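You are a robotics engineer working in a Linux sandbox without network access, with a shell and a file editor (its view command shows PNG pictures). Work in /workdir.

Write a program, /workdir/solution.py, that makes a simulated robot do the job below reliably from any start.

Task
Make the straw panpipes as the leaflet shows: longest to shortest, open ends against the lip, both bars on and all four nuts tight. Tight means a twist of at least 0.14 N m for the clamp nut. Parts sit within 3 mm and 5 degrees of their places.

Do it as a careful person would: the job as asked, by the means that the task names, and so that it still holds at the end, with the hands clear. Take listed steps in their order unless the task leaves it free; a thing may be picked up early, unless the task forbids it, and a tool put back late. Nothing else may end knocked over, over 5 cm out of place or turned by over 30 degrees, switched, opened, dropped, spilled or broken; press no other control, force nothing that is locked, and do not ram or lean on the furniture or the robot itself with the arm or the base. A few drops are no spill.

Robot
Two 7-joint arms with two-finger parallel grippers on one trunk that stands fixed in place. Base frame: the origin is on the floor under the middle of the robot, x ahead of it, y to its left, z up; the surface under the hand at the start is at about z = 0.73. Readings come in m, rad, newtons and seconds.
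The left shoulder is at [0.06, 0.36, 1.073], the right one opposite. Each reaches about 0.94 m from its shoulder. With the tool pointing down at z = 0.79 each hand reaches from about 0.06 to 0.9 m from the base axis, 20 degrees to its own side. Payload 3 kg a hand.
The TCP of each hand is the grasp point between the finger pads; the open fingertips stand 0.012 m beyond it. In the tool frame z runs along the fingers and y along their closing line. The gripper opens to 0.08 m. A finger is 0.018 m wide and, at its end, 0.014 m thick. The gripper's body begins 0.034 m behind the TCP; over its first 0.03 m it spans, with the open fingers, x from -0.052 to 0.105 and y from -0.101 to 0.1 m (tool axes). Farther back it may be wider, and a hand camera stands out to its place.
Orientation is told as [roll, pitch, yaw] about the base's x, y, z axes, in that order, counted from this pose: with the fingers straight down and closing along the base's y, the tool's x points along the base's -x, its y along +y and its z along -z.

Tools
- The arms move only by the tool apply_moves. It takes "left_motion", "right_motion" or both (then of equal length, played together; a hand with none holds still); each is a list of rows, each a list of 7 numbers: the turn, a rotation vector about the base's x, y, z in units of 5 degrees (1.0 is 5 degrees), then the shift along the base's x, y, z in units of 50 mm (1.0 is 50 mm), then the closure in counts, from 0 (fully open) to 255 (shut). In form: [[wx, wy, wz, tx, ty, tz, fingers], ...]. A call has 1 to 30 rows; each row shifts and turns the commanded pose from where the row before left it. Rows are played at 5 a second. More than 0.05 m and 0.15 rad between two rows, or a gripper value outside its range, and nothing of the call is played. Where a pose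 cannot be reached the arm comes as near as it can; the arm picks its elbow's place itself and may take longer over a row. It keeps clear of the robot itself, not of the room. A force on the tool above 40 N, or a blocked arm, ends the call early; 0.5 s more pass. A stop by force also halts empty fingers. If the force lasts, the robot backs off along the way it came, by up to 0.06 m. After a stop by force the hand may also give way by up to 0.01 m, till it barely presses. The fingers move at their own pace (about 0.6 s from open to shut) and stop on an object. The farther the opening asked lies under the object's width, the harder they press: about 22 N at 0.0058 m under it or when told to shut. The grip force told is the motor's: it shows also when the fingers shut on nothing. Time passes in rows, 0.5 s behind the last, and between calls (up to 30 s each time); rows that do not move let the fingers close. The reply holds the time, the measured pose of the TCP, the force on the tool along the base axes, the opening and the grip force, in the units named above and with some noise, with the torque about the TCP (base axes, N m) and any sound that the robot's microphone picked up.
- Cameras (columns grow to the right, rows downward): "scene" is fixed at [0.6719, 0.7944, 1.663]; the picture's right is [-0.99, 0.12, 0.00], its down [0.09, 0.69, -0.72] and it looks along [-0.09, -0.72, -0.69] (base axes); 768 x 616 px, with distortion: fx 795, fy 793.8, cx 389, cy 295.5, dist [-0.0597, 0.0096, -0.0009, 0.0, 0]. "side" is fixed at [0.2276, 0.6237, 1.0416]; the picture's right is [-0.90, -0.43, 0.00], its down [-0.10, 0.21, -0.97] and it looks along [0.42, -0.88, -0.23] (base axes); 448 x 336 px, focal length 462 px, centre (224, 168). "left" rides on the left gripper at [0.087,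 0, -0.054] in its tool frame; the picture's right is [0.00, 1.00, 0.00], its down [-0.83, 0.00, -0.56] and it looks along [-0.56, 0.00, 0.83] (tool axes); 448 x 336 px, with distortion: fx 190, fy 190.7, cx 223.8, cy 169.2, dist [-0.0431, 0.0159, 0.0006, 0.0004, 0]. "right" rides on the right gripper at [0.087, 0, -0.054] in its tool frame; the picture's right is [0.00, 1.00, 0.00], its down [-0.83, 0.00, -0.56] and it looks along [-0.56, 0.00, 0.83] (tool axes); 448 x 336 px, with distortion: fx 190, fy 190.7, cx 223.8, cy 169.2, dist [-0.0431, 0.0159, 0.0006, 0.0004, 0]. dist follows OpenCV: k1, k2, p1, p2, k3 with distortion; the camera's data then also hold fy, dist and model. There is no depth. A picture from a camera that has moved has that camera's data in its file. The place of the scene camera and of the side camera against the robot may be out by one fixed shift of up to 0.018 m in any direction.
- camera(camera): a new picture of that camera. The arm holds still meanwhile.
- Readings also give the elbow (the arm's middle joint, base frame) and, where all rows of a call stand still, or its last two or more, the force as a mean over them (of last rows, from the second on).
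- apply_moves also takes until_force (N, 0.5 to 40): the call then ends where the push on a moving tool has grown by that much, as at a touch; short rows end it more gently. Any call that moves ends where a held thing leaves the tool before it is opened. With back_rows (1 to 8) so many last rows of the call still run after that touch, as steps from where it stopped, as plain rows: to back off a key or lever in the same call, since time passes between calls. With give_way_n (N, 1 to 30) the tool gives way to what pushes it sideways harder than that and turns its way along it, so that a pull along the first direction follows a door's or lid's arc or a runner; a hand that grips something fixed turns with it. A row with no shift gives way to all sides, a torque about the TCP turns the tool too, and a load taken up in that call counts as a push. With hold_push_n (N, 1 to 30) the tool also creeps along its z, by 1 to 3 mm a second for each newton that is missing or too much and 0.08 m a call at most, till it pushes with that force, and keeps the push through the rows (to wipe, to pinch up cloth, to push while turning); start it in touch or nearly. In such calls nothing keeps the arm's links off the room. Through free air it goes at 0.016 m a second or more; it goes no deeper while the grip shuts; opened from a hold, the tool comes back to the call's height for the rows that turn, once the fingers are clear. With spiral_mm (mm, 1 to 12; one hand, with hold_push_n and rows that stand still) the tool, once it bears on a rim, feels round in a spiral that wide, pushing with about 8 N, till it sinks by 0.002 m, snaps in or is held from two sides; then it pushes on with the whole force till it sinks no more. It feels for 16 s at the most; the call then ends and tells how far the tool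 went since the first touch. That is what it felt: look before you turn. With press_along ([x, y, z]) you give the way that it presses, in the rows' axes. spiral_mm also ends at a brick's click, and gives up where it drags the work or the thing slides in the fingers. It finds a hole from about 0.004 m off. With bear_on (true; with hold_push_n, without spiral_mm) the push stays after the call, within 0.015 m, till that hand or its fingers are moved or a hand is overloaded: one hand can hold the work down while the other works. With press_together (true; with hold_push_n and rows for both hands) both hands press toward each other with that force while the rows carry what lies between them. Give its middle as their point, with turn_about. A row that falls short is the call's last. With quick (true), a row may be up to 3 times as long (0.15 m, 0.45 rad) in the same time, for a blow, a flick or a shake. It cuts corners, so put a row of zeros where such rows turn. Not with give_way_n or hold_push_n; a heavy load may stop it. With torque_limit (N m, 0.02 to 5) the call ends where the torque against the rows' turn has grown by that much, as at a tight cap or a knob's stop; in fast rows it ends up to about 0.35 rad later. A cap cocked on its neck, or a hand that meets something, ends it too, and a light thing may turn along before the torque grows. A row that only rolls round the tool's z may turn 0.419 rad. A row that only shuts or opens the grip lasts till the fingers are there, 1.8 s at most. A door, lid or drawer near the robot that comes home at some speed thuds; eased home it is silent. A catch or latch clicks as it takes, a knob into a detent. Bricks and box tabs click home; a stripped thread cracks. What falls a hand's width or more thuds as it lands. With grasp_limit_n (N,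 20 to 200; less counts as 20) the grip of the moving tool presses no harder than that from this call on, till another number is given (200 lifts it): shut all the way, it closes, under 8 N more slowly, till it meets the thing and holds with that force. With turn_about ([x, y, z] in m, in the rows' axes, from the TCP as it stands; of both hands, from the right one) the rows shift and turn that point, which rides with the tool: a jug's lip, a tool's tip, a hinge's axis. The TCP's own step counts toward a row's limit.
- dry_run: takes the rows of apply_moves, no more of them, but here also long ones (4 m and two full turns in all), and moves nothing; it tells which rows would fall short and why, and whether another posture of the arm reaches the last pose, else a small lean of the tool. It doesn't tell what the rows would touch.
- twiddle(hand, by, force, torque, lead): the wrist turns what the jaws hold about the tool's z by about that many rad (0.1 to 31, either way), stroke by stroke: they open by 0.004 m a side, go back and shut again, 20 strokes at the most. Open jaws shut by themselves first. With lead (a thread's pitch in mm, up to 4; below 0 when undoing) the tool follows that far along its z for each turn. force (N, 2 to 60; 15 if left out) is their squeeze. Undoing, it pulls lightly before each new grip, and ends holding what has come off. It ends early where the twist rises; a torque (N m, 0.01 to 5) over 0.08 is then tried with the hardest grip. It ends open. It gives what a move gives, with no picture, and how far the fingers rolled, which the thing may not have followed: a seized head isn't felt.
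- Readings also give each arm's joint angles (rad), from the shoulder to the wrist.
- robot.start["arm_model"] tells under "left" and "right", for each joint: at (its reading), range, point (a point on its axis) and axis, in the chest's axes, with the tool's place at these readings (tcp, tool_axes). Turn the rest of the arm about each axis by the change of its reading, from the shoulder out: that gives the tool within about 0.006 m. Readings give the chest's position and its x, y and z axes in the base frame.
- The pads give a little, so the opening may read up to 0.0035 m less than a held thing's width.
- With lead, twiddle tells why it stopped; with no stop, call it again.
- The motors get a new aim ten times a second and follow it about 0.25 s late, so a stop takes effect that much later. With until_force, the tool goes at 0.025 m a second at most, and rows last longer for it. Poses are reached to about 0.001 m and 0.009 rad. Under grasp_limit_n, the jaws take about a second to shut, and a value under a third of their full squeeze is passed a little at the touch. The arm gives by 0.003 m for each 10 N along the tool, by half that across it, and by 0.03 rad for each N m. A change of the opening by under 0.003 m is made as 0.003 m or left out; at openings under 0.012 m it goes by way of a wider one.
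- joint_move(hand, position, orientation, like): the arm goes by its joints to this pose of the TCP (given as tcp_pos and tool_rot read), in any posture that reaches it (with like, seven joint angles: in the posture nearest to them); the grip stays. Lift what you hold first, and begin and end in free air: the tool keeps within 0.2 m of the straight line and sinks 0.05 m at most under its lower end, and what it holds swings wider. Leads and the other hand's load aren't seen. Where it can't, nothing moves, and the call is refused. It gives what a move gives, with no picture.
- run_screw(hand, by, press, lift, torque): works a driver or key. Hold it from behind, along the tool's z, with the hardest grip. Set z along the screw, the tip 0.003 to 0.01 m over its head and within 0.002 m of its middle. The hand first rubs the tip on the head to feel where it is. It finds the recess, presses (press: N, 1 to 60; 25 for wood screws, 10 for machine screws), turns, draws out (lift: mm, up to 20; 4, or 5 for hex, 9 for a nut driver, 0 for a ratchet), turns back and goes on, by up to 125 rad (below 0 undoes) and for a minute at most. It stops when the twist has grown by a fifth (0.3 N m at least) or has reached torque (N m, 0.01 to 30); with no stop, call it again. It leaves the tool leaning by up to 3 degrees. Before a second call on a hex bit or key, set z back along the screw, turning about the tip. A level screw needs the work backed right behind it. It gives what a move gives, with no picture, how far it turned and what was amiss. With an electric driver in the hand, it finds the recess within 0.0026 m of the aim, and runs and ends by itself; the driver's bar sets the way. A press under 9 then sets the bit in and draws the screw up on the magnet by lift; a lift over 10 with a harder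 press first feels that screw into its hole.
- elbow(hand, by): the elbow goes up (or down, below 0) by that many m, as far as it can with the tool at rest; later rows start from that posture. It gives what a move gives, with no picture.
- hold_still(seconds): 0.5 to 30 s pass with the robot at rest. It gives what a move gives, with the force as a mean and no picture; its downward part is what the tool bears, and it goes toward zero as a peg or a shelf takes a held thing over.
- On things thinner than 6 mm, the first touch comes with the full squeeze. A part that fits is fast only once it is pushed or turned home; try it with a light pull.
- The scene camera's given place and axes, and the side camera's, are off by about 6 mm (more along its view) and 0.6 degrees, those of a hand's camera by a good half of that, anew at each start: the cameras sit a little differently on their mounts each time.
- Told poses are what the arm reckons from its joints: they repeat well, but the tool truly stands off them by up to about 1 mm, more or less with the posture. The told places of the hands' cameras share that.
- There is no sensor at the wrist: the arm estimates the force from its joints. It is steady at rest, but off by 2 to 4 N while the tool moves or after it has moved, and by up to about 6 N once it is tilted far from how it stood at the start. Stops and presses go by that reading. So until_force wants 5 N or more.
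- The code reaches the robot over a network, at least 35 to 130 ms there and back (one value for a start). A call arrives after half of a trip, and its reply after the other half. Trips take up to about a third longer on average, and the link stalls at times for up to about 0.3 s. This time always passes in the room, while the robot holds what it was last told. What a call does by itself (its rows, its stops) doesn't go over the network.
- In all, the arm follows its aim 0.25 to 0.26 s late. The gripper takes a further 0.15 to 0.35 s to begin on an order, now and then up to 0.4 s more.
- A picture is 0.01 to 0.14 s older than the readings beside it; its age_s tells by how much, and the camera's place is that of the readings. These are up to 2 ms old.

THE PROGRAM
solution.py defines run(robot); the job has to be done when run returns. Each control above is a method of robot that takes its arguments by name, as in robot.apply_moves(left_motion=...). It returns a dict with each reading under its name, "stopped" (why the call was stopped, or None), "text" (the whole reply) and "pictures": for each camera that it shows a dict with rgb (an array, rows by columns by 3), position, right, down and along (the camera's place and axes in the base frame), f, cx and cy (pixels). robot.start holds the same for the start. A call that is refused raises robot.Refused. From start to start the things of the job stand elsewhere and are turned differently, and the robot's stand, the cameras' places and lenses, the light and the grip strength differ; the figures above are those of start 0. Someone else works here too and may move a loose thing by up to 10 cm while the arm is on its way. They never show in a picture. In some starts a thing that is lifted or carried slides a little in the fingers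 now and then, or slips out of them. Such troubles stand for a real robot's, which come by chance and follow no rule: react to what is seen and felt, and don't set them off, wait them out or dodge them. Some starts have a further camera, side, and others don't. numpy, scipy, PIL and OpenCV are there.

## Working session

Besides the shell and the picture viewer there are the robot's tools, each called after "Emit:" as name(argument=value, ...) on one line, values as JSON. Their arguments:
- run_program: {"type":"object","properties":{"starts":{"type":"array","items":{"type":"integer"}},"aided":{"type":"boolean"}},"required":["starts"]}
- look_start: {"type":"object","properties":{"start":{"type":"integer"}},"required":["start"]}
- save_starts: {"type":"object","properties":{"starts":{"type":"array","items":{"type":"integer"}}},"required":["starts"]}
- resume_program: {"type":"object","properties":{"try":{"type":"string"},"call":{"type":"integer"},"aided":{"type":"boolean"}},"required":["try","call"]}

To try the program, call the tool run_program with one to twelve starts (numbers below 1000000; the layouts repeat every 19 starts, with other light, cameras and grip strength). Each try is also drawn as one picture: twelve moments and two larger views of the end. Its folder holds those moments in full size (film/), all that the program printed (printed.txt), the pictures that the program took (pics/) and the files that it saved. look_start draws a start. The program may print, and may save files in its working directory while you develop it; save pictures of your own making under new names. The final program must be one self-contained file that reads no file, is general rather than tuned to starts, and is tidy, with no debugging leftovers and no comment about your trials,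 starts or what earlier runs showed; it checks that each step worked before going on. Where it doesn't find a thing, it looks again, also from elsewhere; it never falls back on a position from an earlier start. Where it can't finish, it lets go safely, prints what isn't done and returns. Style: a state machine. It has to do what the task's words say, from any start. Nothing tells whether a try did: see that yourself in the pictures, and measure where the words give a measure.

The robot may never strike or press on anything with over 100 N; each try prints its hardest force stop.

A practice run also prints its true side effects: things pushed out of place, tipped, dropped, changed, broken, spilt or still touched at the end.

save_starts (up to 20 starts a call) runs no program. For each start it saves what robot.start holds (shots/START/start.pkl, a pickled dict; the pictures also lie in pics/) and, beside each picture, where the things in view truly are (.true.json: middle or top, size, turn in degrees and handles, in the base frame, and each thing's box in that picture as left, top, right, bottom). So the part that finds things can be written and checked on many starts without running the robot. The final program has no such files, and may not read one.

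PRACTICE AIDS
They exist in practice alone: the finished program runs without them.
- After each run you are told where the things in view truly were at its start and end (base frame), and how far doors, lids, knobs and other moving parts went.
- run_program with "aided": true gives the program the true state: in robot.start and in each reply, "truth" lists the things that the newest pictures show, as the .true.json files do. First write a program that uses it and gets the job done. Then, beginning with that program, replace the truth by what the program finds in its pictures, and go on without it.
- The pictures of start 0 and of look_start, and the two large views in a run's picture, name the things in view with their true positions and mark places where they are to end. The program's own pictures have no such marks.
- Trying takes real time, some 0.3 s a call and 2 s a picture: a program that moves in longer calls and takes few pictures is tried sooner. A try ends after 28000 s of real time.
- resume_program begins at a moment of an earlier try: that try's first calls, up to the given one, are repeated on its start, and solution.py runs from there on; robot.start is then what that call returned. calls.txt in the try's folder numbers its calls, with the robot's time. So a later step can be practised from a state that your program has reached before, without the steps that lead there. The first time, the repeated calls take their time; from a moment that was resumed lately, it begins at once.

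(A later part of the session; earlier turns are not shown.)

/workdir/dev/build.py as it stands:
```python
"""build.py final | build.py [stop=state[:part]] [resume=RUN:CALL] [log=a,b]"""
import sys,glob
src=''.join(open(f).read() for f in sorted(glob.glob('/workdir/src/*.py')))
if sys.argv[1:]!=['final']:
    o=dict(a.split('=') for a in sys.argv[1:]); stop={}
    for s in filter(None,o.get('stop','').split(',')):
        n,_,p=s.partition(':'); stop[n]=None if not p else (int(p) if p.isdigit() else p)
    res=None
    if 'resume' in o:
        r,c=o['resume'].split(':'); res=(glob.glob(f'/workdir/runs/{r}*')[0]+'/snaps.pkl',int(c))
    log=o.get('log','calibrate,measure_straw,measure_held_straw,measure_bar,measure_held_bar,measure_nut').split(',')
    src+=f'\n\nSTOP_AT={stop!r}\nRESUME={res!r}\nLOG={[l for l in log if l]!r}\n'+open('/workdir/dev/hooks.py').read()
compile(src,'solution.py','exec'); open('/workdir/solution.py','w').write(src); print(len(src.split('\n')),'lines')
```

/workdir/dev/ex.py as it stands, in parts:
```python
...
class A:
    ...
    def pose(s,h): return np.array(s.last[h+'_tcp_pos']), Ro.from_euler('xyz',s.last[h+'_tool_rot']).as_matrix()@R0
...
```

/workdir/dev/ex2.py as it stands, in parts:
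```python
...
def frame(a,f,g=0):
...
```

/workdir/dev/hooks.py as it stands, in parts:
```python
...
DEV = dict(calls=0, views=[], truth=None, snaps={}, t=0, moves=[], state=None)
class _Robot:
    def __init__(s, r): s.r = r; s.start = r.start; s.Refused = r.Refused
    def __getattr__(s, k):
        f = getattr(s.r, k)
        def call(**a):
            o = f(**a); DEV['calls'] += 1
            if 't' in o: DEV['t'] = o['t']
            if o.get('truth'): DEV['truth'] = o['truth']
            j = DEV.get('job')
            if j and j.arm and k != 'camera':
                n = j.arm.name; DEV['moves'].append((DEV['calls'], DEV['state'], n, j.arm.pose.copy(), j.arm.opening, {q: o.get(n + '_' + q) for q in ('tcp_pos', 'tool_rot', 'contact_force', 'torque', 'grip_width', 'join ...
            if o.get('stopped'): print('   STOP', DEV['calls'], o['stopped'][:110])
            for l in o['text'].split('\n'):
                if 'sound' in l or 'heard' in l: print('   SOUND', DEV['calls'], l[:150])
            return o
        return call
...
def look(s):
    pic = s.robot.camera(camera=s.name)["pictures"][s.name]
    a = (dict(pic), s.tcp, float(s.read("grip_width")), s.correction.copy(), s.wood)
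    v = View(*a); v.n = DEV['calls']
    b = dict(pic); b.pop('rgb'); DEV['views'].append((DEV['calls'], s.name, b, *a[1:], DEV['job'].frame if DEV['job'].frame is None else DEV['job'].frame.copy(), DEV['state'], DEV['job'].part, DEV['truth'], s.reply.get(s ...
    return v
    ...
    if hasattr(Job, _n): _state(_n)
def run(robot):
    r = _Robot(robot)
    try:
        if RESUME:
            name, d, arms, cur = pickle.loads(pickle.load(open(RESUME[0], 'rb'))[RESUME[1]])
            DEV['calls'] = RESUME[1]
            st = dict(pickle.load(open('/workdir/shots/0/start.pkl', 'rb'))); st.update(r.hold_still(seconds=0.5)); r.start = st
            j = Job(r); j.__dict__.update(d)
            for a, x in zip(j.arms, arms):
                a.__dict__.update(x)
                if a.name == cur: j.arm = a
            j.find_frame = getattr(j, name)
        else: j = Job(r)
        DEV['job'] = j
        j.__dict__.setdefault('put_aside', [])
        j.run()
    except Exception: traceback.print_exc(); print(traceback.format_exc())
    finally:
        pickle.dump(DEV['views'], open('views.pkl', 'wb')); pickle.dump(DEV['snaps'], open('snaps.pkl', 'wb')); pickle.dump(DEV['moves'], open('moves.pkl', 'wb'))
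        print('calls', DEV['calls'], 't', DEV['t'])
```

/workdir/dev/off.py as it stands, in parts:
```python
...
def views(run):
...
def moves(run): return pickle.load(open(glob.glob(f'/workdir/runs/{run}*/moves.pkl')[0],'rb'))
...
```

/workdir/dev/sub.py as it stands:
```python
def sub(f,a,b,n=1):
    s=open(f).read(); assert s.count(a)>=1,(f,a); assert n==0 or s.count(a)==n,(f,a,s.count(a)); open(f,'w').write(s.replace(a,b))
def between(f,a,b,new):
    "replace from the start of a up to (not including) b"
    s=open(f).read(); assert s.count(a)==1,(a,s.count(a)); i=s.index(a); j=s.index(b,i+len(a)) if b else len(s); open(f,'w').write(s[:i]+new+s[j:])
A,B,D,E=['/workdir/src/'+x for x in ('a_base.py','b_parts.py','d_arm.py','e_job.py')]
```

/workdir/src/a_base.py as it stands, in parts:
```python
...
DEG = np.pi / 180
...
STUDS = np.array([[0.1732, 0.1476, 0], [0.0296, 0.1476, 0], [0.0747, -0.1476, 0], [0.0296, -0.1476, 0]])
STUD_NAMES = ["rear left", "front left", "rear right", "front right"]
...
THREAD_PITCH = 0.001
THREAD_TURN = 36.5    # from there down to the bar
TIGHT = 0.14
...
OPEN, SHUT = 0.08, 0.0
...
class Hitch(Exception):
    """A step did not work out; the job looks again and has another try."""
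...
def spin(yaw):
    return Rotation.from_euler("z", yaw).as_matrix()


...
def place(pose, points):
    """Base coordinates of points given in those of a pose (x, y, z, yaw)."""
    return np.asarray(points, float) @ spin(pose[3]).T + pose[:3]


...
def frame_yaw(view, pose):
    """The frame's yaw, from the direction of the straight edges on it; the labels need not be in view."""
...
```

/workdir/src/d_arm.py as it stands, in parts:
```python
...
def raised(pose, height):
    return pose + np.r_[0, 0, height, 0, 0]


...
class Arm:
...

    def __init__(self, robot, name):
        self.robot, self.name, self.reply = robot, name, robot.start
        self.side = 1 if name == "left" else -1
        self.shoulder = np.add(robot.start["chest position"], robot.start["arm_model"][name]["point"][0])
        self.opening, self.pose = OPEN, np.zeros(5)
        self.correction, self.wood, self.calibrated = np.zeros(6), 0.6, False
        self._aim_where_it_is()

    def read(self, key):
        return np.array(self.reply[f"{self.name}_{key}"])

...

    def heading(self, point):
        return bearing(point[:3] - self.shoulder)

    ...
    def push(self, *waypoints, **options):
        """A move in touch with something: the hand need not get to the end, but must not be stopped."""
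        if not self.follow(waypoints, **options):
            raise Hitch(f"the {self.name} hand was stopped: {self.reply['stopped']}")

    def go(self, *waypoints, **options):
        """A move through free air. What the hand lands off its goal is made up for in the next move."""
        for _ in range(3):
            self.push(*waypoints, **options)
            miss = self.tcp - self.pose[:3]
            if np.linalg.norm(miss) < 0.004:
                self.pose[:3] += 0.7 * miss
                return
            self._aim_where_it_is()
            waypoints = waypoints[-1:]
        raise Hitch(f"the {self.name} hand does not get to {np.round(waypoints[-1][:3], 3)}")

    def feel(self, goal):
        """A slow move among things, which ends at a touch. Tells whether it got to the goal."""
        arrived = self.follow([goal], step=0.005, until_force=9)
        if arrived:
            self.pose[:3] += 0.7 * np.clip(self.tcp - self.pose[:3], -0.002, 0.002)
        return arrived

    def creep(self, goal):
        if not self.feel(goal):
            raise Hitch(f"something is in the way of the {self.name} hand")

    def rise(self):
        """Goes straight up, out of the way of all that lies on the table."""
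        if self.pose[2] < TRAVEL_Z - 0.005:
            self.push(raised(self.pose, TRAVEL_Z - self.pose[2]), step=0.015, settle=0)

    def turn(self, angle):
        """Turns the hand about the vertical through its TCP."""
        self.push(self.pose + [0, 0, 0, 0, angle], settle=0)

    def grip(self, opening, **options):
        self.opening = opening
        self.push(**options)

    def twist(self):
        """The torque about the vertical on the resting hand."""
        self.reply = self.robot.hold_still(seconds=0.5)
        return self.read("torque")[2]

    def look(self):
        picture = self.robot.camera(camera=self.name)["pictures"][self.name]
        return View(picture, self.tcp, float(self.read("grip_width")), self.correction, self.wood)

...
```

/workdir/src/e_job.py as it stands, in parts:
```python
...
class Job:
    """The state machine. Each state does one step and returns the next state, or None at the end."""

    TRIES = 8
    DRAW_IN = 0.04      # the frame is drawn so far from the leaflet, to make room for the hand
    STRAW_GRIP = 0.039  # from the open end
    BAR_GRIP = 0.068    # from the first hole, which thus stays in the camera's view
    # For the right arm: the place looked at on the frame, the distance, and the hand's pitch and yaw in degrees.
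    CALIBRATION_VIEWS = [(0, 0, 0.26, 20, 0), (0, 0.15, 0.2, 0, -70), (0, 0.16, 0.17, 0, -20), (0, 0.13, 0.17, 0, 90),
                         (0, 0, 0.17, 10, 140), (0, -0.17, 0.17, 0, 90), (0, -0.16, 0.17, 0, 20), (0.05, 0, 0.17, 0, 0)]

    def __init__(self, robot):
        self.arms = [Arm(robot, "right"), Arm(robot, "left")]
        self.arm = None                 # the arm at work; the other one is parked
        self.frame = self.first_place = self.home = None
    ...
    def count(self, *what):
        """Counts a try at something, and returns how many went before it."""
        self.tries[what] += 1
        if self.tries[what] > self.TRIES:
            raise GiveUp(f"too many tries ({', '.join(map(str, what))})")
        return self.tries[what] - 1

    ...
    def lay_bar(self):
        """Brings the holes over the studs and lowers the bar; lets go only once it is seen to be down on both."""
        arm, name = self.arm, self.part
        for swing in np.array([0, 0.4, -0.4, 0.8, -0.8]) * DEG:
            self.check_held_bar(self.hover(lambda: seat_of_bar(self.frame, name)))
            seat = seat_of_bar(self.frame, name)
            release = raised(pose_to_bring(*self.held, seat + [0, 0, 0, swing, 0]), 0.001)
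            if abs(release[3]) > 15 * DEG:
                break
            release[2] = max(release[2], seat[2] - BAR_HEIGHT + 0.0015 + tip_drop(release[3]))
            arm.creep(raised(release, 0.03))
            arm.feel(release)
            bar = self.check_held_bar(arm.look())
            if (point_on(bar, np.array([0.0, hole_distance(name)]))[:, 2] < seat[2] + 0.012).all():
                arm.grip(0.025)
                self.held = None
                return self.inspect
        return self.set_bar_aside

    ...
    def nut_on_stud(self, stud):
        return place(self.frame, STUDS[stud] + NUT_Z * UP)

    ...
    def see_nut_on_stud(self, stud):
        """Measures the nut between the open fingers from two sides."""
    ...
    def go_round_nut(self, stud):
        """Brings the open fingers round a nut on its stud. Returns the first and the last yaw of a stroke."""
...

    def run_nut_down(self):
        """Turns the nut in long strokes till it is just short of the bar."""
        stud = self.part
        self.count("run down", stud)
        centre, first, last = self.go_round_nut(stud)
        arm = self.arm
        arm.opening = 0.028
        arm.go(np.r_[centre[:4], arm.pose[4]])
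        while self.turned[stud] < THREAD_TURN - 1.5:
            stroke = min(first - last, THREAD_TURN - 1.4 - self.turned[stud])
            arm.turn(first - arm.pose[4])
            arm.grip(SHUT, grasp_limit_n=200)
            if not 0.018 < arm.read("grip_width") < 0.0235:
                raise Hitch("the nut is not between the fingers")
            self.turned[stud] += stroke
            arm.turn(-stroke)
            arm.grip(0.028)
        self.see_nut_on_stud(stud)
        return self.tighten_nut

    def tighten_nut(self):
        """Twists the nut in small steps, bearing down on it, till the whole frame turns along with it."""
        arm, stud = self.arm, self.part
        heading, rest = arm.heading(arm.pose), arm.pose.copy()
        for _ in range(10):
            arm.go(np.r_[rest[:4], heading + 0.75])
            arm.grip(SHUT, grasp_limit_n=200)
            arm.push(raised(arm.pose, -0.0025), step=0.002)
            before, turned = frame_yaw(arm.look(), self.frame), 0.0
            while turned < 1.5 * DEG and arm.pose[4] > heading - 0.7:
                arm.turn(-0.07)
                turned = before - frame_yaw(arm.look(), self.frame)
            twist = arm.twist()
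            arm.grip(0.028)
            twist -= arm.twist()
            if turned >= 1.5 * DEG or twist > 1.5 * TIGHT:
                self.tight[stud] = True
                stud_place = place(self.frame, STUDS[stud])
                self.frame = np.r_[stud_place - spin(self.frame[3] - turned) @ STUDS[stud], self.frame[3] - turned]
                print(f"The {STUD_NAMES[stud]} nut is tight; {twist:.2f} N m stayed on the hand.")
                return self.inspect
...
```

Emit:
resume_program(try="024_start0", call=672, aided=true)

```text
start 0: the program ran to its end; ended at 1474 s after 670 calls; force stops 0; side effects: none; picture: runs/025_start0/film.png
truly, at the start (base frame, m): panpipe frame middle [0.724, -0.22, 0.752], turned -90.0 degrees; long straw pipe middle [0.652, -0.478, 0.75], turned -89.0 degrees; long straw pipe middle [0.643, 0.121, 0.75], turned -90.0 degrees; long straw pipe middle [0.631, -0.605, 0.75], turned -89.0 degrees; long straw pipe middle [0.628, 0.205, 0.75], turned -90.0 degrees; long straw pipe middle [0.619, 0.037, 0.75], turned -90.0 degrees; long straw pipe middle [0.608, -0.521, 0.749], turned -89.0 degrees; long straw pipe middle [0.604, -0.005, 0.75], turned -90.0 degrees; short straw pipe middle [0.6, 0.163, 0.75], turned -90.0 degrees; short straw pipe middle [0.592, -0.563, 0.75], turned -89.0 degrees; short straw pipe middle [0.589, 0.079, 0.75], turned -90.0 degrees; short straw pipe middle [0.583, -0.437, 0.75], turned -89.0 degrees; clamp bar middle [0.541, -0.22, 0.748], turned -88.0 degrees; clamp bar middle [0.585, -0.219, 0.748], turned -88.0 degrees; clamp nut middle [0.798, 0.025, 0.743], turned -90.0 degrees; clamp nut middle [0.824, -0.501, 0.738], turned -47.0 degrees
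truly, at the end (base frame, m): panpipe frame middle [0.677, -0.219, 0.752], turned -90.0 degrees; long straw pipe middle [0.713, -0.099, 0.748], turned -90.0 degrees; long straw pipe middle [0.701, -0.123, 0.748], turned -90.0 degrees; long straw pipe middle [0.69, -0.147, 0.748], turned -90.0 degrees; long straw pipe middle [0.684, -0.171, 0.748], turned -90.0 degrees; long straw pipe middle [0.675, -0.195, 0.748], turned -90.0 degrees; long straw pipe middle [0.667, -0.219, 0.748], turned -90.0 degrees; long straw pipe middle [0.66, -0.243, 0.748], turned -90.0 degrees; short straw pipe middle [0.656, -0.267, 0.748], turned -90.0 degrees; short straw pipe middle [0.65, -0.291, 0.748], turned 90.0 degrees; short straw pipe middle [0.646, -0.315, 0.748], turned -90.0 degrees; short straw pipe middle [0.643, -0.339, 0.748], turned -90.0 degrees; clamp bar middle [0.616, -0.218, 0.759], turned -90.0 degrees; clamp bar middle [0.711, -0.219, 0.759], turned -109.0 degrees; clamp nut middle [0.617, -0.071, 0.771], turned -123.0 degrees; clamp nut middle [0.615, -0.367, 0.771], turned -94.0 degrees
[673 t=825] fetch_nut 1 right [582.2, -213.5, 735.9, -30.5]
     675 spot_nuts ([798.3, 25.2, 743.0] [800.3, 25.2, 743.0])
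     680 measure_nut [797.6, 25.4, 745.0, 24.5, 55.7]
[685 t=848] start_nut 1 left 
     687 measure_held_nut [-0.3, 0.0, -0.1]
[692 t=858] run_nut_down 1 left 
     697 nut on stud, off [-0.4, -0.5, -0.2] [0.7, 4.6] turned 0.0
     730 nut on stud, off [-0.6, 0.5, -5.7] [32.4, -3.6] turned 35.0
[730 t=929] tighten_nut 1 left 
The front left nut is tight; 0.06 N m stayed on the hand.
[918 t=1038] inspect 1 left 
[922 t=1046] square_frame 1 right [574.8, -212.5, 735.9, -89.0]
[927 t=1058] inspect 1 right 
[930 t=1063] fetch_nut 2 right [587.0, -219.4, 735.9, 3.8]
     932 spot_nuts ([733.8, -519.2, 743.0] [821.8, -501.2, 743.0])
     939 measure_nut [732.4, -519.1, 744.3, 13.8, 35.1]
[945 t=1084] start_nut 2 right 
     947 measure_held_nut [-0.2, -0.0, -0.1]
[952 t=1096] run_nut_down 2 right 
     957 nut on stud, off [-0.9, 0.2, -0.6] [-4.7, 6.0] turned 0.0
     990 nut on stud, off [-0.5, 0.4, -6.2] [-12.1, 5.5] turned 35.0
[990 t=1165] tighten_nut 2 right 
The rear right nut is tight; 0.00 N m stayed on the hand.
[1131 t=1248] inspect 2 right 
[1134 t=1251] fetch_nut 3 right [591.4, -216.4, 735.9, -30.7]
     1136 spot_nuts ([823.1, -500.9, 743.0])
     1142 measure_nut [824.4, -501.7, 739.9, -4.2, 245.8]
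[1147 t=1270] set_nut_aside 3 right 
[1150 t=1278] fetch_nut 3 right [591.4, -216.4, 735.9, -30.7]
     1158 measure_nut [384.8, -189.9, 738.9, 0.9, 38.0]
[1164 t=1300] start_nut 3 right 
     1166 measure_held_nut [0.0, -0.0, -0.0]
[1171 t=1311] run_nut_down 3 right 
     1176 nut on stud, off [-0.5, 0.0, -0.5] [7.0, -17.2] turned 0.0
     1209 nut on stud, off [-0.8, -0.6, -6.5] [2.0, 5.8] turned 35.0
[1209 t=1379] tighten_nut 3 right 
The front right nut is tight; 0.05 N m stayed on the hand.
[1330 t=1452] inspect 3 right 
[1333 t=1455] square_frame 3 right [600.2, -215.0, 735.9, -88.8]
[1338 t=1466] inspect 3 right 
[1341 t=1471] finish 3 right [586.1, -219.3, 735.9, -2.4]
The panpipes are finished.
calls 1342 t 1473.6
```

```bash
cd /workdir; ls runs | tail -3; cat > /tmp/a.py <<'EOF'
exec(open('/workdir/dev/off.py').read())
M=moves('025'); V=views('025')
for a,b in ((730,918),(990,1131),(1209,1330)):
    R=[m for m in M if a<m[0]<=b]; tot=35+sum(-m[7][2]*5*DEG for m in R if m[4]==0 and m[7][2]<0)
    print('total',round(tot,2),'Tz',' '.join('%.2f'%m[5]['torque'][2] for m in R[-22:]))
    print('   Fz',' '.join('%.0f'%m[5]['contact_force'][2] for m in R[-22:]),' w',' '.join('%.1f'%(m[5]['grip_width']*1000) for m in R[-12:]))
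    K=[n for n in V.keys if a<n<=b][-8:]
    try: print('   yaw',[round(frame_yaw(V[n],V[n].frame)*1000) for n in K])
    except Exception as e: print(e)
EOF
python3 /tmp/a.py
```

```text
023_start0
024_start0
025_start0
total 40.6 Tz -0.12 -0.14 0.11 0.11 0.04 0.12 0.39 0.24 0.30 0.34 0.31 0.12 0.11 0.06 0.03 0.12 0.05 0.27 0.28 0.14 0.05 0.08
   Fz 1 4 6 5 5 5 5 4 5 4 5 5 5 5 5 4 2 2 1 1 1 1  w 21.3 21.3 21.3 21.3 21.0 20.6 19.9 19.9 19.9 19.9 28.0 28.0
   yaw [-37, -37, -32, -29, -35, -35, -32, -71]
total 39.2 Tz -0.02 0.13 0.20 0.22 0.23 0.33 0.36 0.46 0.41 0.27 0.30 0.25 0.13 0.16 0.13 0.06 0.06 0.09 0.32 0.11 0.11 0.11
   Fz 5 6 5 6 6 6 4 4 4 4 4 5 5 6 4 4 3 5 5 6 2 2  w 21.0 21.3 21.3 21.3 21.0 20.6 20.3 19.9 19.9 19.9 28.0 28.0
   yaw [-10, -10, -10, -8, -10, -10, -13, -31]
total 38.5 Tz 0.15 0.04 0.18 0.19 0.18 0.20 0.15 0.15 0.09 0.07 0.02 0.14 0.14 0.16 0.24 0.20 0.32 0.32 0.31 0.10 0.05 0.05
   Fz 4 6 6 5 3 4 -0 -0 2 2 6 5 6 5 4 4 4 6 4 4 0 0  w 20.3 19.9 19.9 19.9 19.9 19.9 19.9 19.9 19.9 19.9 28.0 28.0
   yaw [-44, -39, -41, -41, -41, -44, -44, -88]
```

View /workdir/runs/025_start0/film.png

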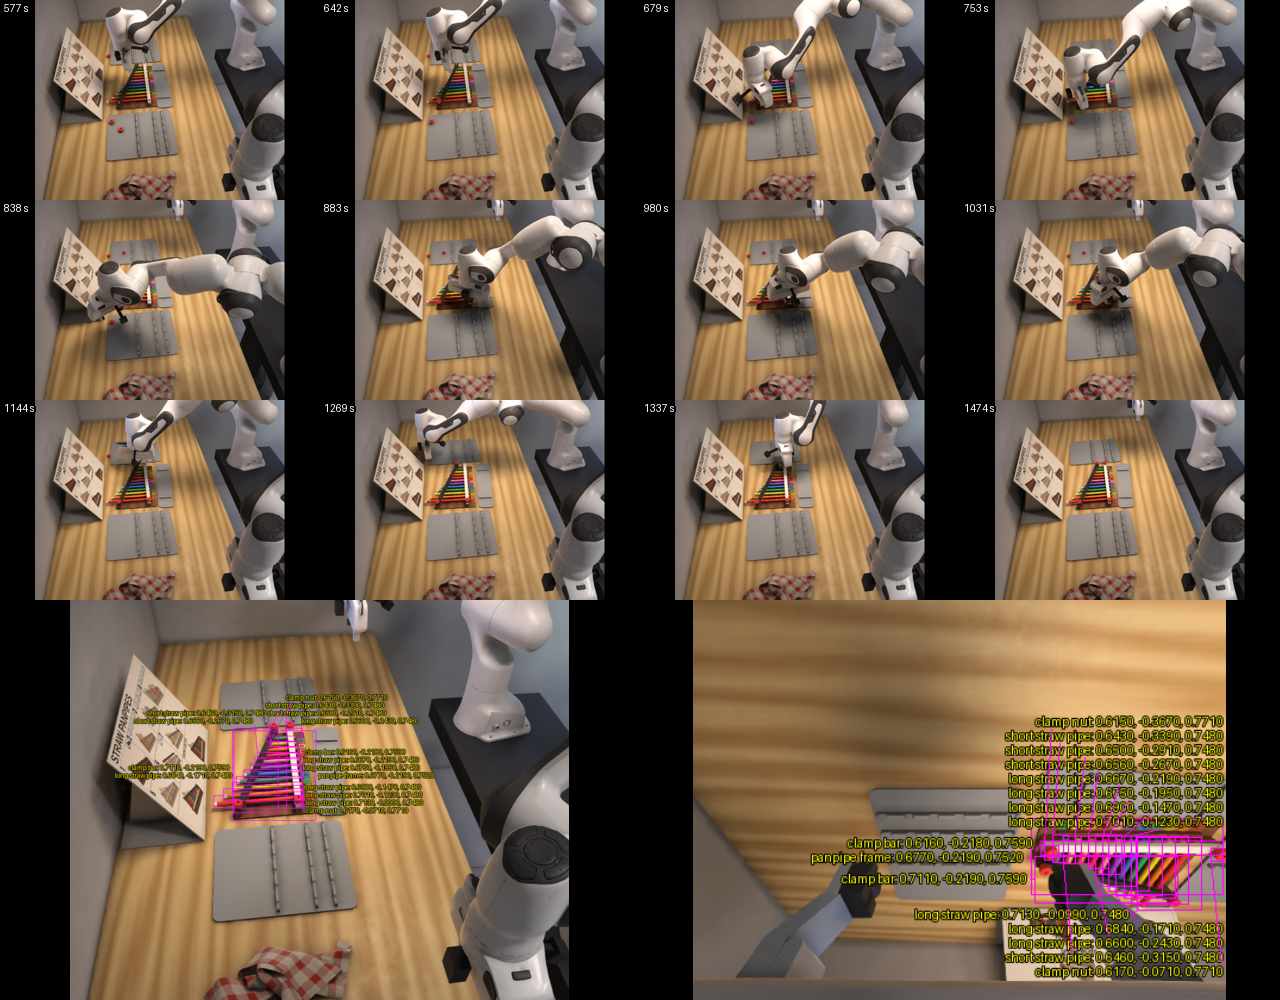

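```bash
cd /workdir; python3 - <<'EOF'
exec(open('/workdir/dev/sub.py').read())
sub(D,'''            miss = self.tcp - self.pose[:3]
            if np.linalg.norm(miss) < 0.004:
                self.pose[:3] += 0.7 * miss
                return
''','''            if np.linalg.norm(self.tcp - self.pose[:3]) < 0.004:
                return self._trim()
''')
sub(D,'''        """A move through free air. What the hand lands off its goal is made up for in the next move."""''','''        """A move through free air."""''')
sub(D,'''            self.pose[:3] += 0.7 * np.clip(self.tcp - self.pose[:3], -0.002, 0.002)
''','''            self._trim()
''')
sub(D,'''    def heading(self, point):''','''    def _trim(self):
        """Sees to it that the next move makes up for most of what the hand has landed off its goal."""
        miss = np.clip(self.now - self.pose, -self.PLAY, self.PLAY)
        self.pose = self.pose + 0.7 * miss
        self.axes = spin(0.7 * miss[4]) @ self.axes

    def heading(self, point):''')
sub(D,'''    def __init__(self, robot, name):''','''    PLAY = np.array([0.003, 0.003, 0.003, 0.0, 0.012])

    def __init__(self, robot, name):''')
sub(D,'''    def rise(self):''','''    def home_in(self, goal):
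        """Creeps to a pose over and over, till the hand is there as nearly as its joints allow."""
        for _ in range(5):
            self.creep(goal)
            if (np.abs(self.now - goal)[[0, 1, 4]] < [0.0005, 0.0005, 0.002]).all():
                break

    def rise(self):''')
between(D,'    def twist(self):','    def look(self):','''    def twist(self, angle):
        """Turns the hand a little, and gives the torque about the vertical on it afterwards."""
        self.turn(angle)
        return self.read("torque")[2]

''')
sub(E,"arm.creep(raised(release, 0.03))","arm.home_in(raised(release, 0.026))")
between(E,"    def run_nut_down(self):","def run(robot):",'''    def run_nut_down(self):
        """Turns the nut in long strokes till it is a little short of the bar."""
        stud = self.part
        self.count("run down", stud)
        centre, first, last = self.go_round_nut(stud)
        arm = self.arm
        arm.opening = 0.028
        arm.go(np.r_[centre[:4], arm.pose[4]], step=0.005)
        while self.turned[stud] < FREE_TURN - 0.1:
            stroke = min(first - last, FREE_TURN - self.turned[stud])
            arm.turn(first - arm.pose[4])
            self.grip_nut()
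            self.turned[stud] += stroke
            arm.turn(-stroke)
            arm.grip(0.028)
        nut = self.see_nut_on_stud(stud)
        if nut[2] > self.nut_on_stud(stud)[2] - 0.0035:
            self.turned[stud] = None
            raise Hitch("the nut has not gone down its stud")
        arm.go(np.r_[nut[:2], centre[2:4], arm.pose[4]], step=0.005)
        return self.tighten_nut

    def grip_nut(self):
        self.arm.grip(SHUT, grasp_limit_n=200)
        if not 0.018 < self.arm.read("grip_width") < 0.0235:
            raise Hitch("the nut is not between the fingers")

    def tighten_nut(self):
        """Twists the nut in small steps, bearing down on it, till the frame turns along or the twist is ample."""
        arm, stud = self.arm, self.part
        heading, rest = arm.heading(arm.pose), arm.pose.copy()
        arm.go(np.r_[rest[:4], heading + 0.75], step=0.005)
        idle = np.median([arm.twist(-0.1) for _ in range(7)])
        for _ in range(8):
            arm.go(np.r_[rest[:4], heading + 0.75], step=0.005)
            self.grip_nut()
            arm.push(raised(arm.pose, -0.0025), step=0.002)
            before, turned, twists = frame_yaw(arm.look(), self.frame), 0.0, [0.0, 0.0]
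            while arm.pose[4] > heading - 0.7 and turned < self.FRAME_TURN and min(twists[-2:]) < 2 * TIGHT:
                twists.append(arm.twist(-0.05 if max(twists[-5:]) > 0.09 else -0.11) - idle)
                turned = before - frame_yaw(arm.look(), self.frame)
            arm.grip(0.028)
            stud_place = place(self.frame, STUDS[stud])
            self.frame = np.r_[stud_place - spin(self.frame[3] - turned) @ STUDS[stud], self.frame[3] - turned]
            if min(twists[-2:]) >= 2 * TIGHT or (turned >= self.FRAME_TURN and max(twists) > TIGHT):
                print(f"The {STUD_NAMES[stud]} nut is tight: {max(twists):.2f} N m.")
                self.tight[stud] = True
            if self.tight[stud] or turned >= self.FRAME_TURN:
                return self.inspect
        raise Hitch("the nut does not come tight")


''')
sub(E,"    BAR_GRIP = 0.068 ","    FRAME_TURN = 1.2 * DEG  # the loose frame turns along with a nut only under a twist well over TIGHT\n    BAR_GRIP = 0.068 ")
between(A,"THREAD_TURN = ","TIGHT = ","FREE_TURN = 35.5            # from there, a nut meets the bar after six turns; so far it surely runs free\n")
H='/workdir/dev/hooks.py'
sub(H,"print('calls', DEV['calls'], 't', DEV['t'])","print('calls', DEV['calls'], 't', DEV['t'], 'cpu %.0f' % time.process_time())")
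EOF
grep -n "THREAD_TURN" src/*; python3 dev/build.py stop=fetch_straw:2 log=calibrate
```

```text
1714 lines
```

Emit:
run_program(starts=[18,7,10,12], aided=true)

```text
start 18: the program ran to its end; ended at 135 s after 90 calls; force stops 0; side effects: none; picture: runs/026_start18/film.png
truly, at the start (base frame, m): panpipe frame middle [0.773, -0.12, 0.752], turned -90.0 degrees; long straw pipe middle [0.706, -0.377, 0.75], turned -90.0 degrees; long straw pipe middle [0.693, 0.221, 0.75], turned -90.0 degrees; long straw pipe middle [0.683, -0.503, 0.75], turned -90.0 degrees; long straw pipe middle [0.678, 0.305, 0.75], turned -90.0 degrees; long straw pipe middle [0.669, 0.137, 0.75], turned -90.0 degrees; long straw pipe middle [0.662, -0.419, 0.749], turned -90.0 degrees; long straw pipe middle [0.654, 0.095, 0.75], turned -90.0 degrees; short straw pipe middle [0.65, 0.263, 0.75], turned -90.0 degrees; short straw pipe middle [0.645, -0.461, 0.75], turned -90.0 degrees; short straw pipe middle [0.639, 0.179, 0.75], turned -90.0 degrees; short straw pipe middle [0.637, -0.335, 0.75], turned -90.0 degrees; clamp bar middle [0.586, -0.116, 0.748], turned -92.0 degrees; clamp bar middle [0.63, -0.118, 0.748], turned -92.0 degrees; clamp nut middle [0.817, 0.107, 0.743], turned 41.0 degrees; clamp nut middle [0.834, -0.33, 0.743], turned -147.0 degrees
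truly, at the end (base frame, m): panpipe frame middle [0.733, -0.119, 0.752], turned -90.0 degrees; long straw pipe middle [0.767, 0.0, 0.748], turned -90.0 degrees; long straw pipe middle [0.756, -0.024, 0.748], turned -90.0 degrees; long straw pipe middle [0.683, -0.503, 0.75], turned -90.0 degrees; long straw pipe middle [0.678, 0.305, 0.75], turned -90.0 degrees; long straw pipe middle [0.669, 0.137, 0.75], turned -90.0 degrees; long straw pipe middle [0.662, -0.419, 0.749], turned -90.0 degrees; long straw pipe middle [0.654, 0.095, 0.75], turned -90.0 degrees; short straw pipe middle [0.65, 0.263, 0.75], turned -90.0 degrees; short straw pipe middle [0.645, -0.461, 0.75], turned -90.0 degrees; short straw pipe middle [0.639, 0.179, 0.75], turned -90.0 degrees; short straw pipe middle [0.637, -0.335, 0.75], turned -90.0 degrees; clamp bar middle [0.575, -0.117, 0.748], turned -90.0 degrees; clamp bar middle [0.619, -0.117, 0.748], turned -90.0 degrees; clamp nut middle [0.817, 0.107, 0.743], turned 41.0 degrees; clamp nut middle [0.834, -0.33, 0.743], turned -147.0 degrees
[0 t=0] find_frame None None 
     19 calibrate ([-0.6, -1.1, 3.9, -3.3, 3.0, -4.6] [682.9, -119.4, 736.0, 1.2] 105.5)
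[19 t=24] inspect None right 
[21 t=26] draw_frame_in 0 right 
[25 t=35] inspect 0 right 
[28 t=38] fetch_straw 0 right [643.2, -119.4, 736.0, 0.8]
[39 t=54] lay_straw 0 right 
[44 t=62] seat_straw 0 right 
[47 t=67] inspect 0 right 
[50 t=70] fetch_straw 1 right [642.9, -119.3, 736.0, 2.7]
     69 calibrate ([0.3, -2.9, 0.9, 3.7, 6.6, -5.6] [642.5, -119.7, 736.1, 2.7] 169.0)
[78 t=114] lay_straw 1 left 
[83 t=122] seat_straw 1 left 
[86 t=126] inspect 1 left 
[90 t=134] fetch_straw 2 right [642.8, -119.5, 736.1, 3.2]
Not done: 9 straws, the white bar, the black bar, the rear left nut, the front left nut, the rear right nut, the front right nut.
calls 90 t 134.5 cpu 9

start 7: the program ran to its end; ended at 105 s after 74 calls; force stops 0; side effects: none; picture: runs/026_start7/film.png
truly, at the start (base frame, m): panpipe frame middle [0.724, -0.32, 0.752], turned -90.0 degrees; long straw pipe middle [0.653, -0.583, 0.75], turned -89.0 degrees; long straw pipe middle [0.643, 0.021, 0.75], turned -90.0 degrees; long straw pipe middle [0.632, -0.709, 0.75], turned -89.0 degrees; long straw pipe middle [0.628, 0.105, 0.75], turned -90.0 degrees; long straw pipe middle [0.619, -0.063, 0.75], turned -90.0 degrees; long straw pipe middle [0.61, -0.625, 0.749], turned -89.0 degrees; long straw pipe middle [0.604, -0.105, 0.75], turned -90.0 degrees; short straw pipe middle [0.6, 0.063, 0.75], turned -90.0 degrees; short straw pipe middle [0.593, -0.668, 0.75], turned -89.0 degrees; short straw pipe middle [0.59, -0.021, 0.75], turned -90.0 degrees; short straw pipe middle [0.584, -0.542, 0.75], turned -89.0 degrees; clamp bar middle [0.543, -0.319, 0.748], turned -90.0 degrees; clamp bar middle [0.587, -0.319, 0.748], turned -90.0 degrees; clamp nut middle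 [0.809, -0.064, 0.743], turned 77.0 degrees; clamp nut middle [0.806, -0.537, 0.743], turned 40.0 degrees
truly, at the end (base frame, m): panpipe frame middle [0.683, -0.319, 0.752], turned -90.0 degrees; long straw pipe middle [0.716, -0.199, 0.748], turned -90.0 degrees; long straw pipe middle [0.704, -0.223, 0.748], turned -90.0 degrees; long straw pipe middle [0.632, -0.709, 0.75], turned -89.0 degrees; long straw pipe middle [0.628, 0.105, 0.75], turned -90.0 degrees; long straw pipe middle [0.619, -0.063, 0.75], turned -90.0 degrees; long straw pipe middle [0.61, -0.625, 0.749], turned -89.0 degrees; long straw pipe middle [0.604, -0.105, 0.75], turned -90.0 degrees; short straw pipe middle [0.6, 0.063, 0.75], turned -90.0 degrees; short straw pipe middle [0.593, -0.668, 0.75], turned -89.0 degrees; short straw pipe middle [0.59, -0.021, 0.75], turned -90.0 degrees; short straw pipe middle [0.584, -0.542, 0.75], turned -89.0 degrees; clamp bar middle [0.526, -0.319, 0.748], turned -90.0 degrees; clamp bar middle [0.57, -0.319, 0.748], turned -90.0 degrees; clamp nut middle [0.809, -0.064, 0.743], turned 77.0 degrees; clamp nut middle [0.806, -0.537, 0.743], turned 40.0 degrees
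[0 t=0] find_frame None None 
     19 calibrate ([-1.7, -2.7, 0.5, -2.1, 3.0, -2.2] [632.7, -319.9, 736.0, 0.6] 109.7)
[19 t=26] inspect None right 
[21 t=27] draw_frame_in 0 right 
[25 t=36] inspect 0 right 
[28 t=39] fetch_straw 0 right [593.2, -319.9, 736.0, 5.4]
[39 t=53] lay_straw 0 right 
[44 t=61] seat_straw 0 right 
[47 t=66] inspect 0 right 
[50 t=69] fetch_straw 1 right [592.7, -319.8, 736.0, 6.1]
[63 t=90] lay_straw 1 right 
[68 t=97] seat_straw 1 right 
[71 t=102] inspect 1 right 
[74 t=105] fetch_straw 2 right [592.6, -319.9, 736.0, 5.9]
Not done: 9 straws, the white bar, the black bar, the rear left nut, the front left nut, the rear right nut, the front right nut.
calls 74 t 104.7 cpu 8

start 10: the program ran to its end; ended at 112 s after 74 calls; force stops 0; side effects: none; picture: runs/026_start10/film.png
truly, at the start (base frame, m): panpipe frame middle [0.773, -0.22, 0.752], turned -90.0 degrees; long straw pipe middle [0.71, -0.506, 0.75], turned -90.0 degrees; long straw pipe middle [0.694, 0.121, 0.75], turned -90.0 degrees; long straw pipe middle [0.686, -0.631, 0.75], turned -90.0 degrees; long straw pipe middle [0.678, 0.205, 0.75], turned -90.0 degrees; long straw pipe middle [0.669, 0.037, 0.75], turned -90.0 degrees; long straw pipe middle [0.666, -0.547, 0.749], turned -90.0 degrees; long straw pipe middle [0.654, -0.005, 0.75], turned -90.0 degrees; short straw pipe middle [0.651, 0.163, 0.75], turned -90.0 degrees; short straw pipe middle [0.648, -0.589, 0.75], turned -90.0 degrees; short straw pipe middle [0.64, 0.079, 0.75], turned -90.0 degrees; short straw pipe middle [0.641, -0.463, 0.75], turned -90.0 degrees; clamp bar middle [0.592, -0.224, 0.748], turned -91.0 degrees; clamp bar middle [0.636, -0.224, 0.748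], turned -91.0 degrees; clamp nut middle [0.789, 0.051, 0.743], turned 61.0 degrees; clamp nut middle [0.852, -0.494, 0.743], turned -90.0 degrees
truly, at the end (base frame, m): panpipe frame middle [0.733, -0.219, 0.752], turned -90.0 degrees; long straw pipe middle [0.766, -0.1, 0.748], turned -90.0 degrees; long straw pipe middle [0.754, -0.124, 0.748], turned -90.0 degrees; long straw pipe middle [0.686, -0.631, 0.75], turned -90.0 degrees; long straw pipe middle [0.678, 0.205, 0.75], turned -90.0 degrees; long straw pipe middle [0.669, 0.037, 0.75], turned -90.0 degrees; long straw pipe middle [0.666, -0.547, 0.749], turned -90.0 degrees; long straw pipe middle [0.654, -0.005, 0.75], turned -90.0 degrees; short straw pipe middle [0.651, 0.163, 0.75], turned -90.0 degrees; short straw pipe middle [0.648, -0.589, 0.75], turned -90.0 degrees; short straw pipe middle [0.64, 0.079, 0.75], turned -90.0 degrees; short straw pipe middle [0.641, -0.463, 0.75], turned -90.0 degrees; clamp bar middle [0.575, -0.224, 0.748], turned -90.0 degrees; clamp bar middle [0.619, -0.224, 0.748], turned -90.0 degrees; clamp nut middle [0.789, 0.051, 0.743], turned 61.0 degrees; clamp nut middle [0.852, -0.494, 0.743], turned -90.0 degrees
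[0 t=0] find_frame None None 
     19 calibrate ([0.1, -2.6, 3.0, -4.6, -0.6, 0.4] [682.1, -219.6, 736.1, 0.1] 187.4)
[19 t=26] inspect None right 
[21 t=28] draw_frame_in 0 right 
[25 t=37] inspect 0 right 
[28 t=40] fetch_straw 0 right [642.1, -219.6, 736.1, 1.9]
[39 t=57] lay_straw 0 right 
[44 t=65] seat_straw 0 right 
[47 t=71] inspect 0 right 
[50 t=74] fetch_straw 1 right [642.4, -219.5, 736.1, 2.5]
[63 t=96] lay_straw 1 right 
[68 t=103] seat_straw 1 right 
[71 t=109] inspect 1 right 
[74 t=112] fetch_straw 2 right [642.1, -219.6, 736.1, 2.6]
Not done: 9 straws, the white bar, the black bar, the rear left nut, the front left nut, the rear right nut, the front right nut.
calls 74 t 111.7 cpu 8

start 12: the program ran to its end; ended at 109 s after 74 calls; force stops 0; side effects: none; picture: runs/026_start12/film.png
truly, at the start (base frame, m): panpipe frame middle [0.724, -0.17, 0.752], turned -90.0 degrees; long straw pipe middle [0.656, -0.427, 0.75], turned -90.0 degrees; long straw pipe middle [0.643, 0.171, 0.75], turned -90.0 degrees; long straw pipe middle [0.633, -0.553, 0.75], turned -90.0 degrees; long straw pipe middle [0.628, 0.255, 0.75], turned -90.0 degrees; long straw pipe middle [0.619, 0.087, 0.75], turned -90.0 degrees; long straw pipe middle [0.612, -0.469, 0.749], turned -90.0 degrees; long straw pipe middle [0.604, 0.045, 0.75], turned -90.0 degrees; short straw pipe middle [0.6, 0.213, 0.75], turned -90.0 degrees; short straw pipe middle [0.595, -0.511, 0.75], turned -90.0 degrees; short straw pipe middle [0.589, 0.129, 0.75], turned -90.0 degrees; short straw pipe middle [0.587, -0.385, 0.75], turned -90.0 degrees; clamp bar middle [0.533, -0.17, 0.748], turned -90.0 degrees; clamp bar middle [0.577, -0.17, 0.748], turned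 -90.0 degrees; clamp nut middle [0.837, 0.08, 0.74], turned -82.0 degrees; clamp nut middle [0.781, -0.386, 0.743], turned 12.0 degrees
truly, at the end (base frame, m): panpipe frame middle [0.684, -0.169, 0.752], turned -89.0 degrees; long straw pipe middle [0.716, -0.048, 0.748], turned -89.0 degrees; long straw pipe middle [0.704, -0.073, 0.748], turned -89.0 degrees; long straw pipe middle [0.633, -0.553, 0.75], turned -90.0 degrees; long straw pipe middle [0.628, 0.255, 0.75], turned -90.0 degrees; long straw pipe middle [0.619, 0.087, 0.75], turned -90.0 degrees; long straw pipe middle [0.612, -0.469, 0.749], turned -90.0 degrees; long straw pipe middle [0.604, 0.045, 0.75], turned -90.0 degrees; short straw pipe middle [0.6, 0.213, 0.75], turned -90.0 degrees; short straw pipe middle [0.595, -0.511, 0.75], turned -90.0 degrees; short straw pipe middle [0.589, 0.129, 0.75], turned -90.0 degrees; short straw pipe middle [0.587, -0.385, 0.75], turned -90.0 degrees; clamp bar middle [0.525, -0.17, 0.748], turned -89.0 degrees; clamp bar middle [0.569, -0.17, 0.748], turned -89.0 degrees; clamp nut middle [0.837, 0.08, 0.74], turned -82.0 degrees; clamp nut middle [0.781, -0.386, 0.743], turned 12.0 degrees
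[0 t=0] find_frame None None 
     19 calibrate ([1.3, -1.1, -2.4, -9.7, 5.3, 9.0] [633.8, -170.4, 736.4, -1.5] 170.5)
[19 t=26] inspect None right 
[21 t=28] draw_frame_in 0 right 
[25 t=37] inspect 0 right 
[28 t=40] fetch_straw 0 right [594.0, -170.8, 736.4, 10.4]
[39 t=55] lay_straw 0 right 
[44 t=63] seat_straw 0 right 
[47 t=69] inspect 0 right 
[50 t=72] fetch_straw 1 right [593.8, -171.3, 736.4, 13.2]
[63 t=93] lay_straw 1 right 
[68 t=100] seat_straw 1 right 
[71 t=106] inspect 1 right 
[74 t=109] fetch_straw 2 right [593.8, -170.6, 736.4, 13.2]
Not done: 9 straws, the white bar, the black bar, the rear left nut, the front left nut, the rear right nut, the front right nut.
calls 74 t 108.7 cpu 8
```

```bash
cd /workdir; python3 - <<'EOF'
exec(open('/workdir/dev/sub.py').read())
H='/workdir/dev/hooks.py'
sub(H,"class _Robot:","""import builtins
_LOGF = open('log.txt', 'w')
def print(*a, **k):
    builtins.print(*a, file=_LOGF); _LOGF.flush()
    t = ' '.join(map(str, a))
    if t.startswith(('Giving', 'Not done', 'The panp', 'calls', 'Traceback')): builtins.print(t[-700:])
class _Robot:""")
EOF
cat > dev/sum.py <<'EOF'
import sys,glob,re
for d in sorted(glob.glob(f'/workdir/runs/{sys.argv[1]}*')):
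    print('==',d.split('/')[-1]); L=open(d+'/log.txt').read().split('\n'); last='';n={}
    for l in L:
        m=re.match(r'\[(\d+) t=(\d+)\] (\w+) (\S+) (\w+)',l)
        if m: last=f'{m[1]} {m[3]} {m[4]} {m[5][0]}'; n[m[3]]=n.get(m[3],0)+1; continue
        if l.startswith('    ') or not l: continue
        if 'STOP' in l and 'as much as was asked' in l: n['touch']=n.get('touch',0)+1; continue
        if 'is tight' in l: n.setdefault('Nm',[]).append(l.split()[-3]); continue
        print('  ',last,'|',l.strip()[:int(sys.argv[2]) if len(sys.argv)>2 else 110])
    print('  ',{k:v for k,v in n.items() if k not in('inspect','find_frame','finish','recover')})
EOF
python3 dev/build.py log=calibrate,spot_straw,measure_straw,measure_held_straw,spot_bar,measure_bar,measure_held_bar,bar_is_on,spot_nuts,measure_nut,measure_held_nut
```

```text
1720 lines
```

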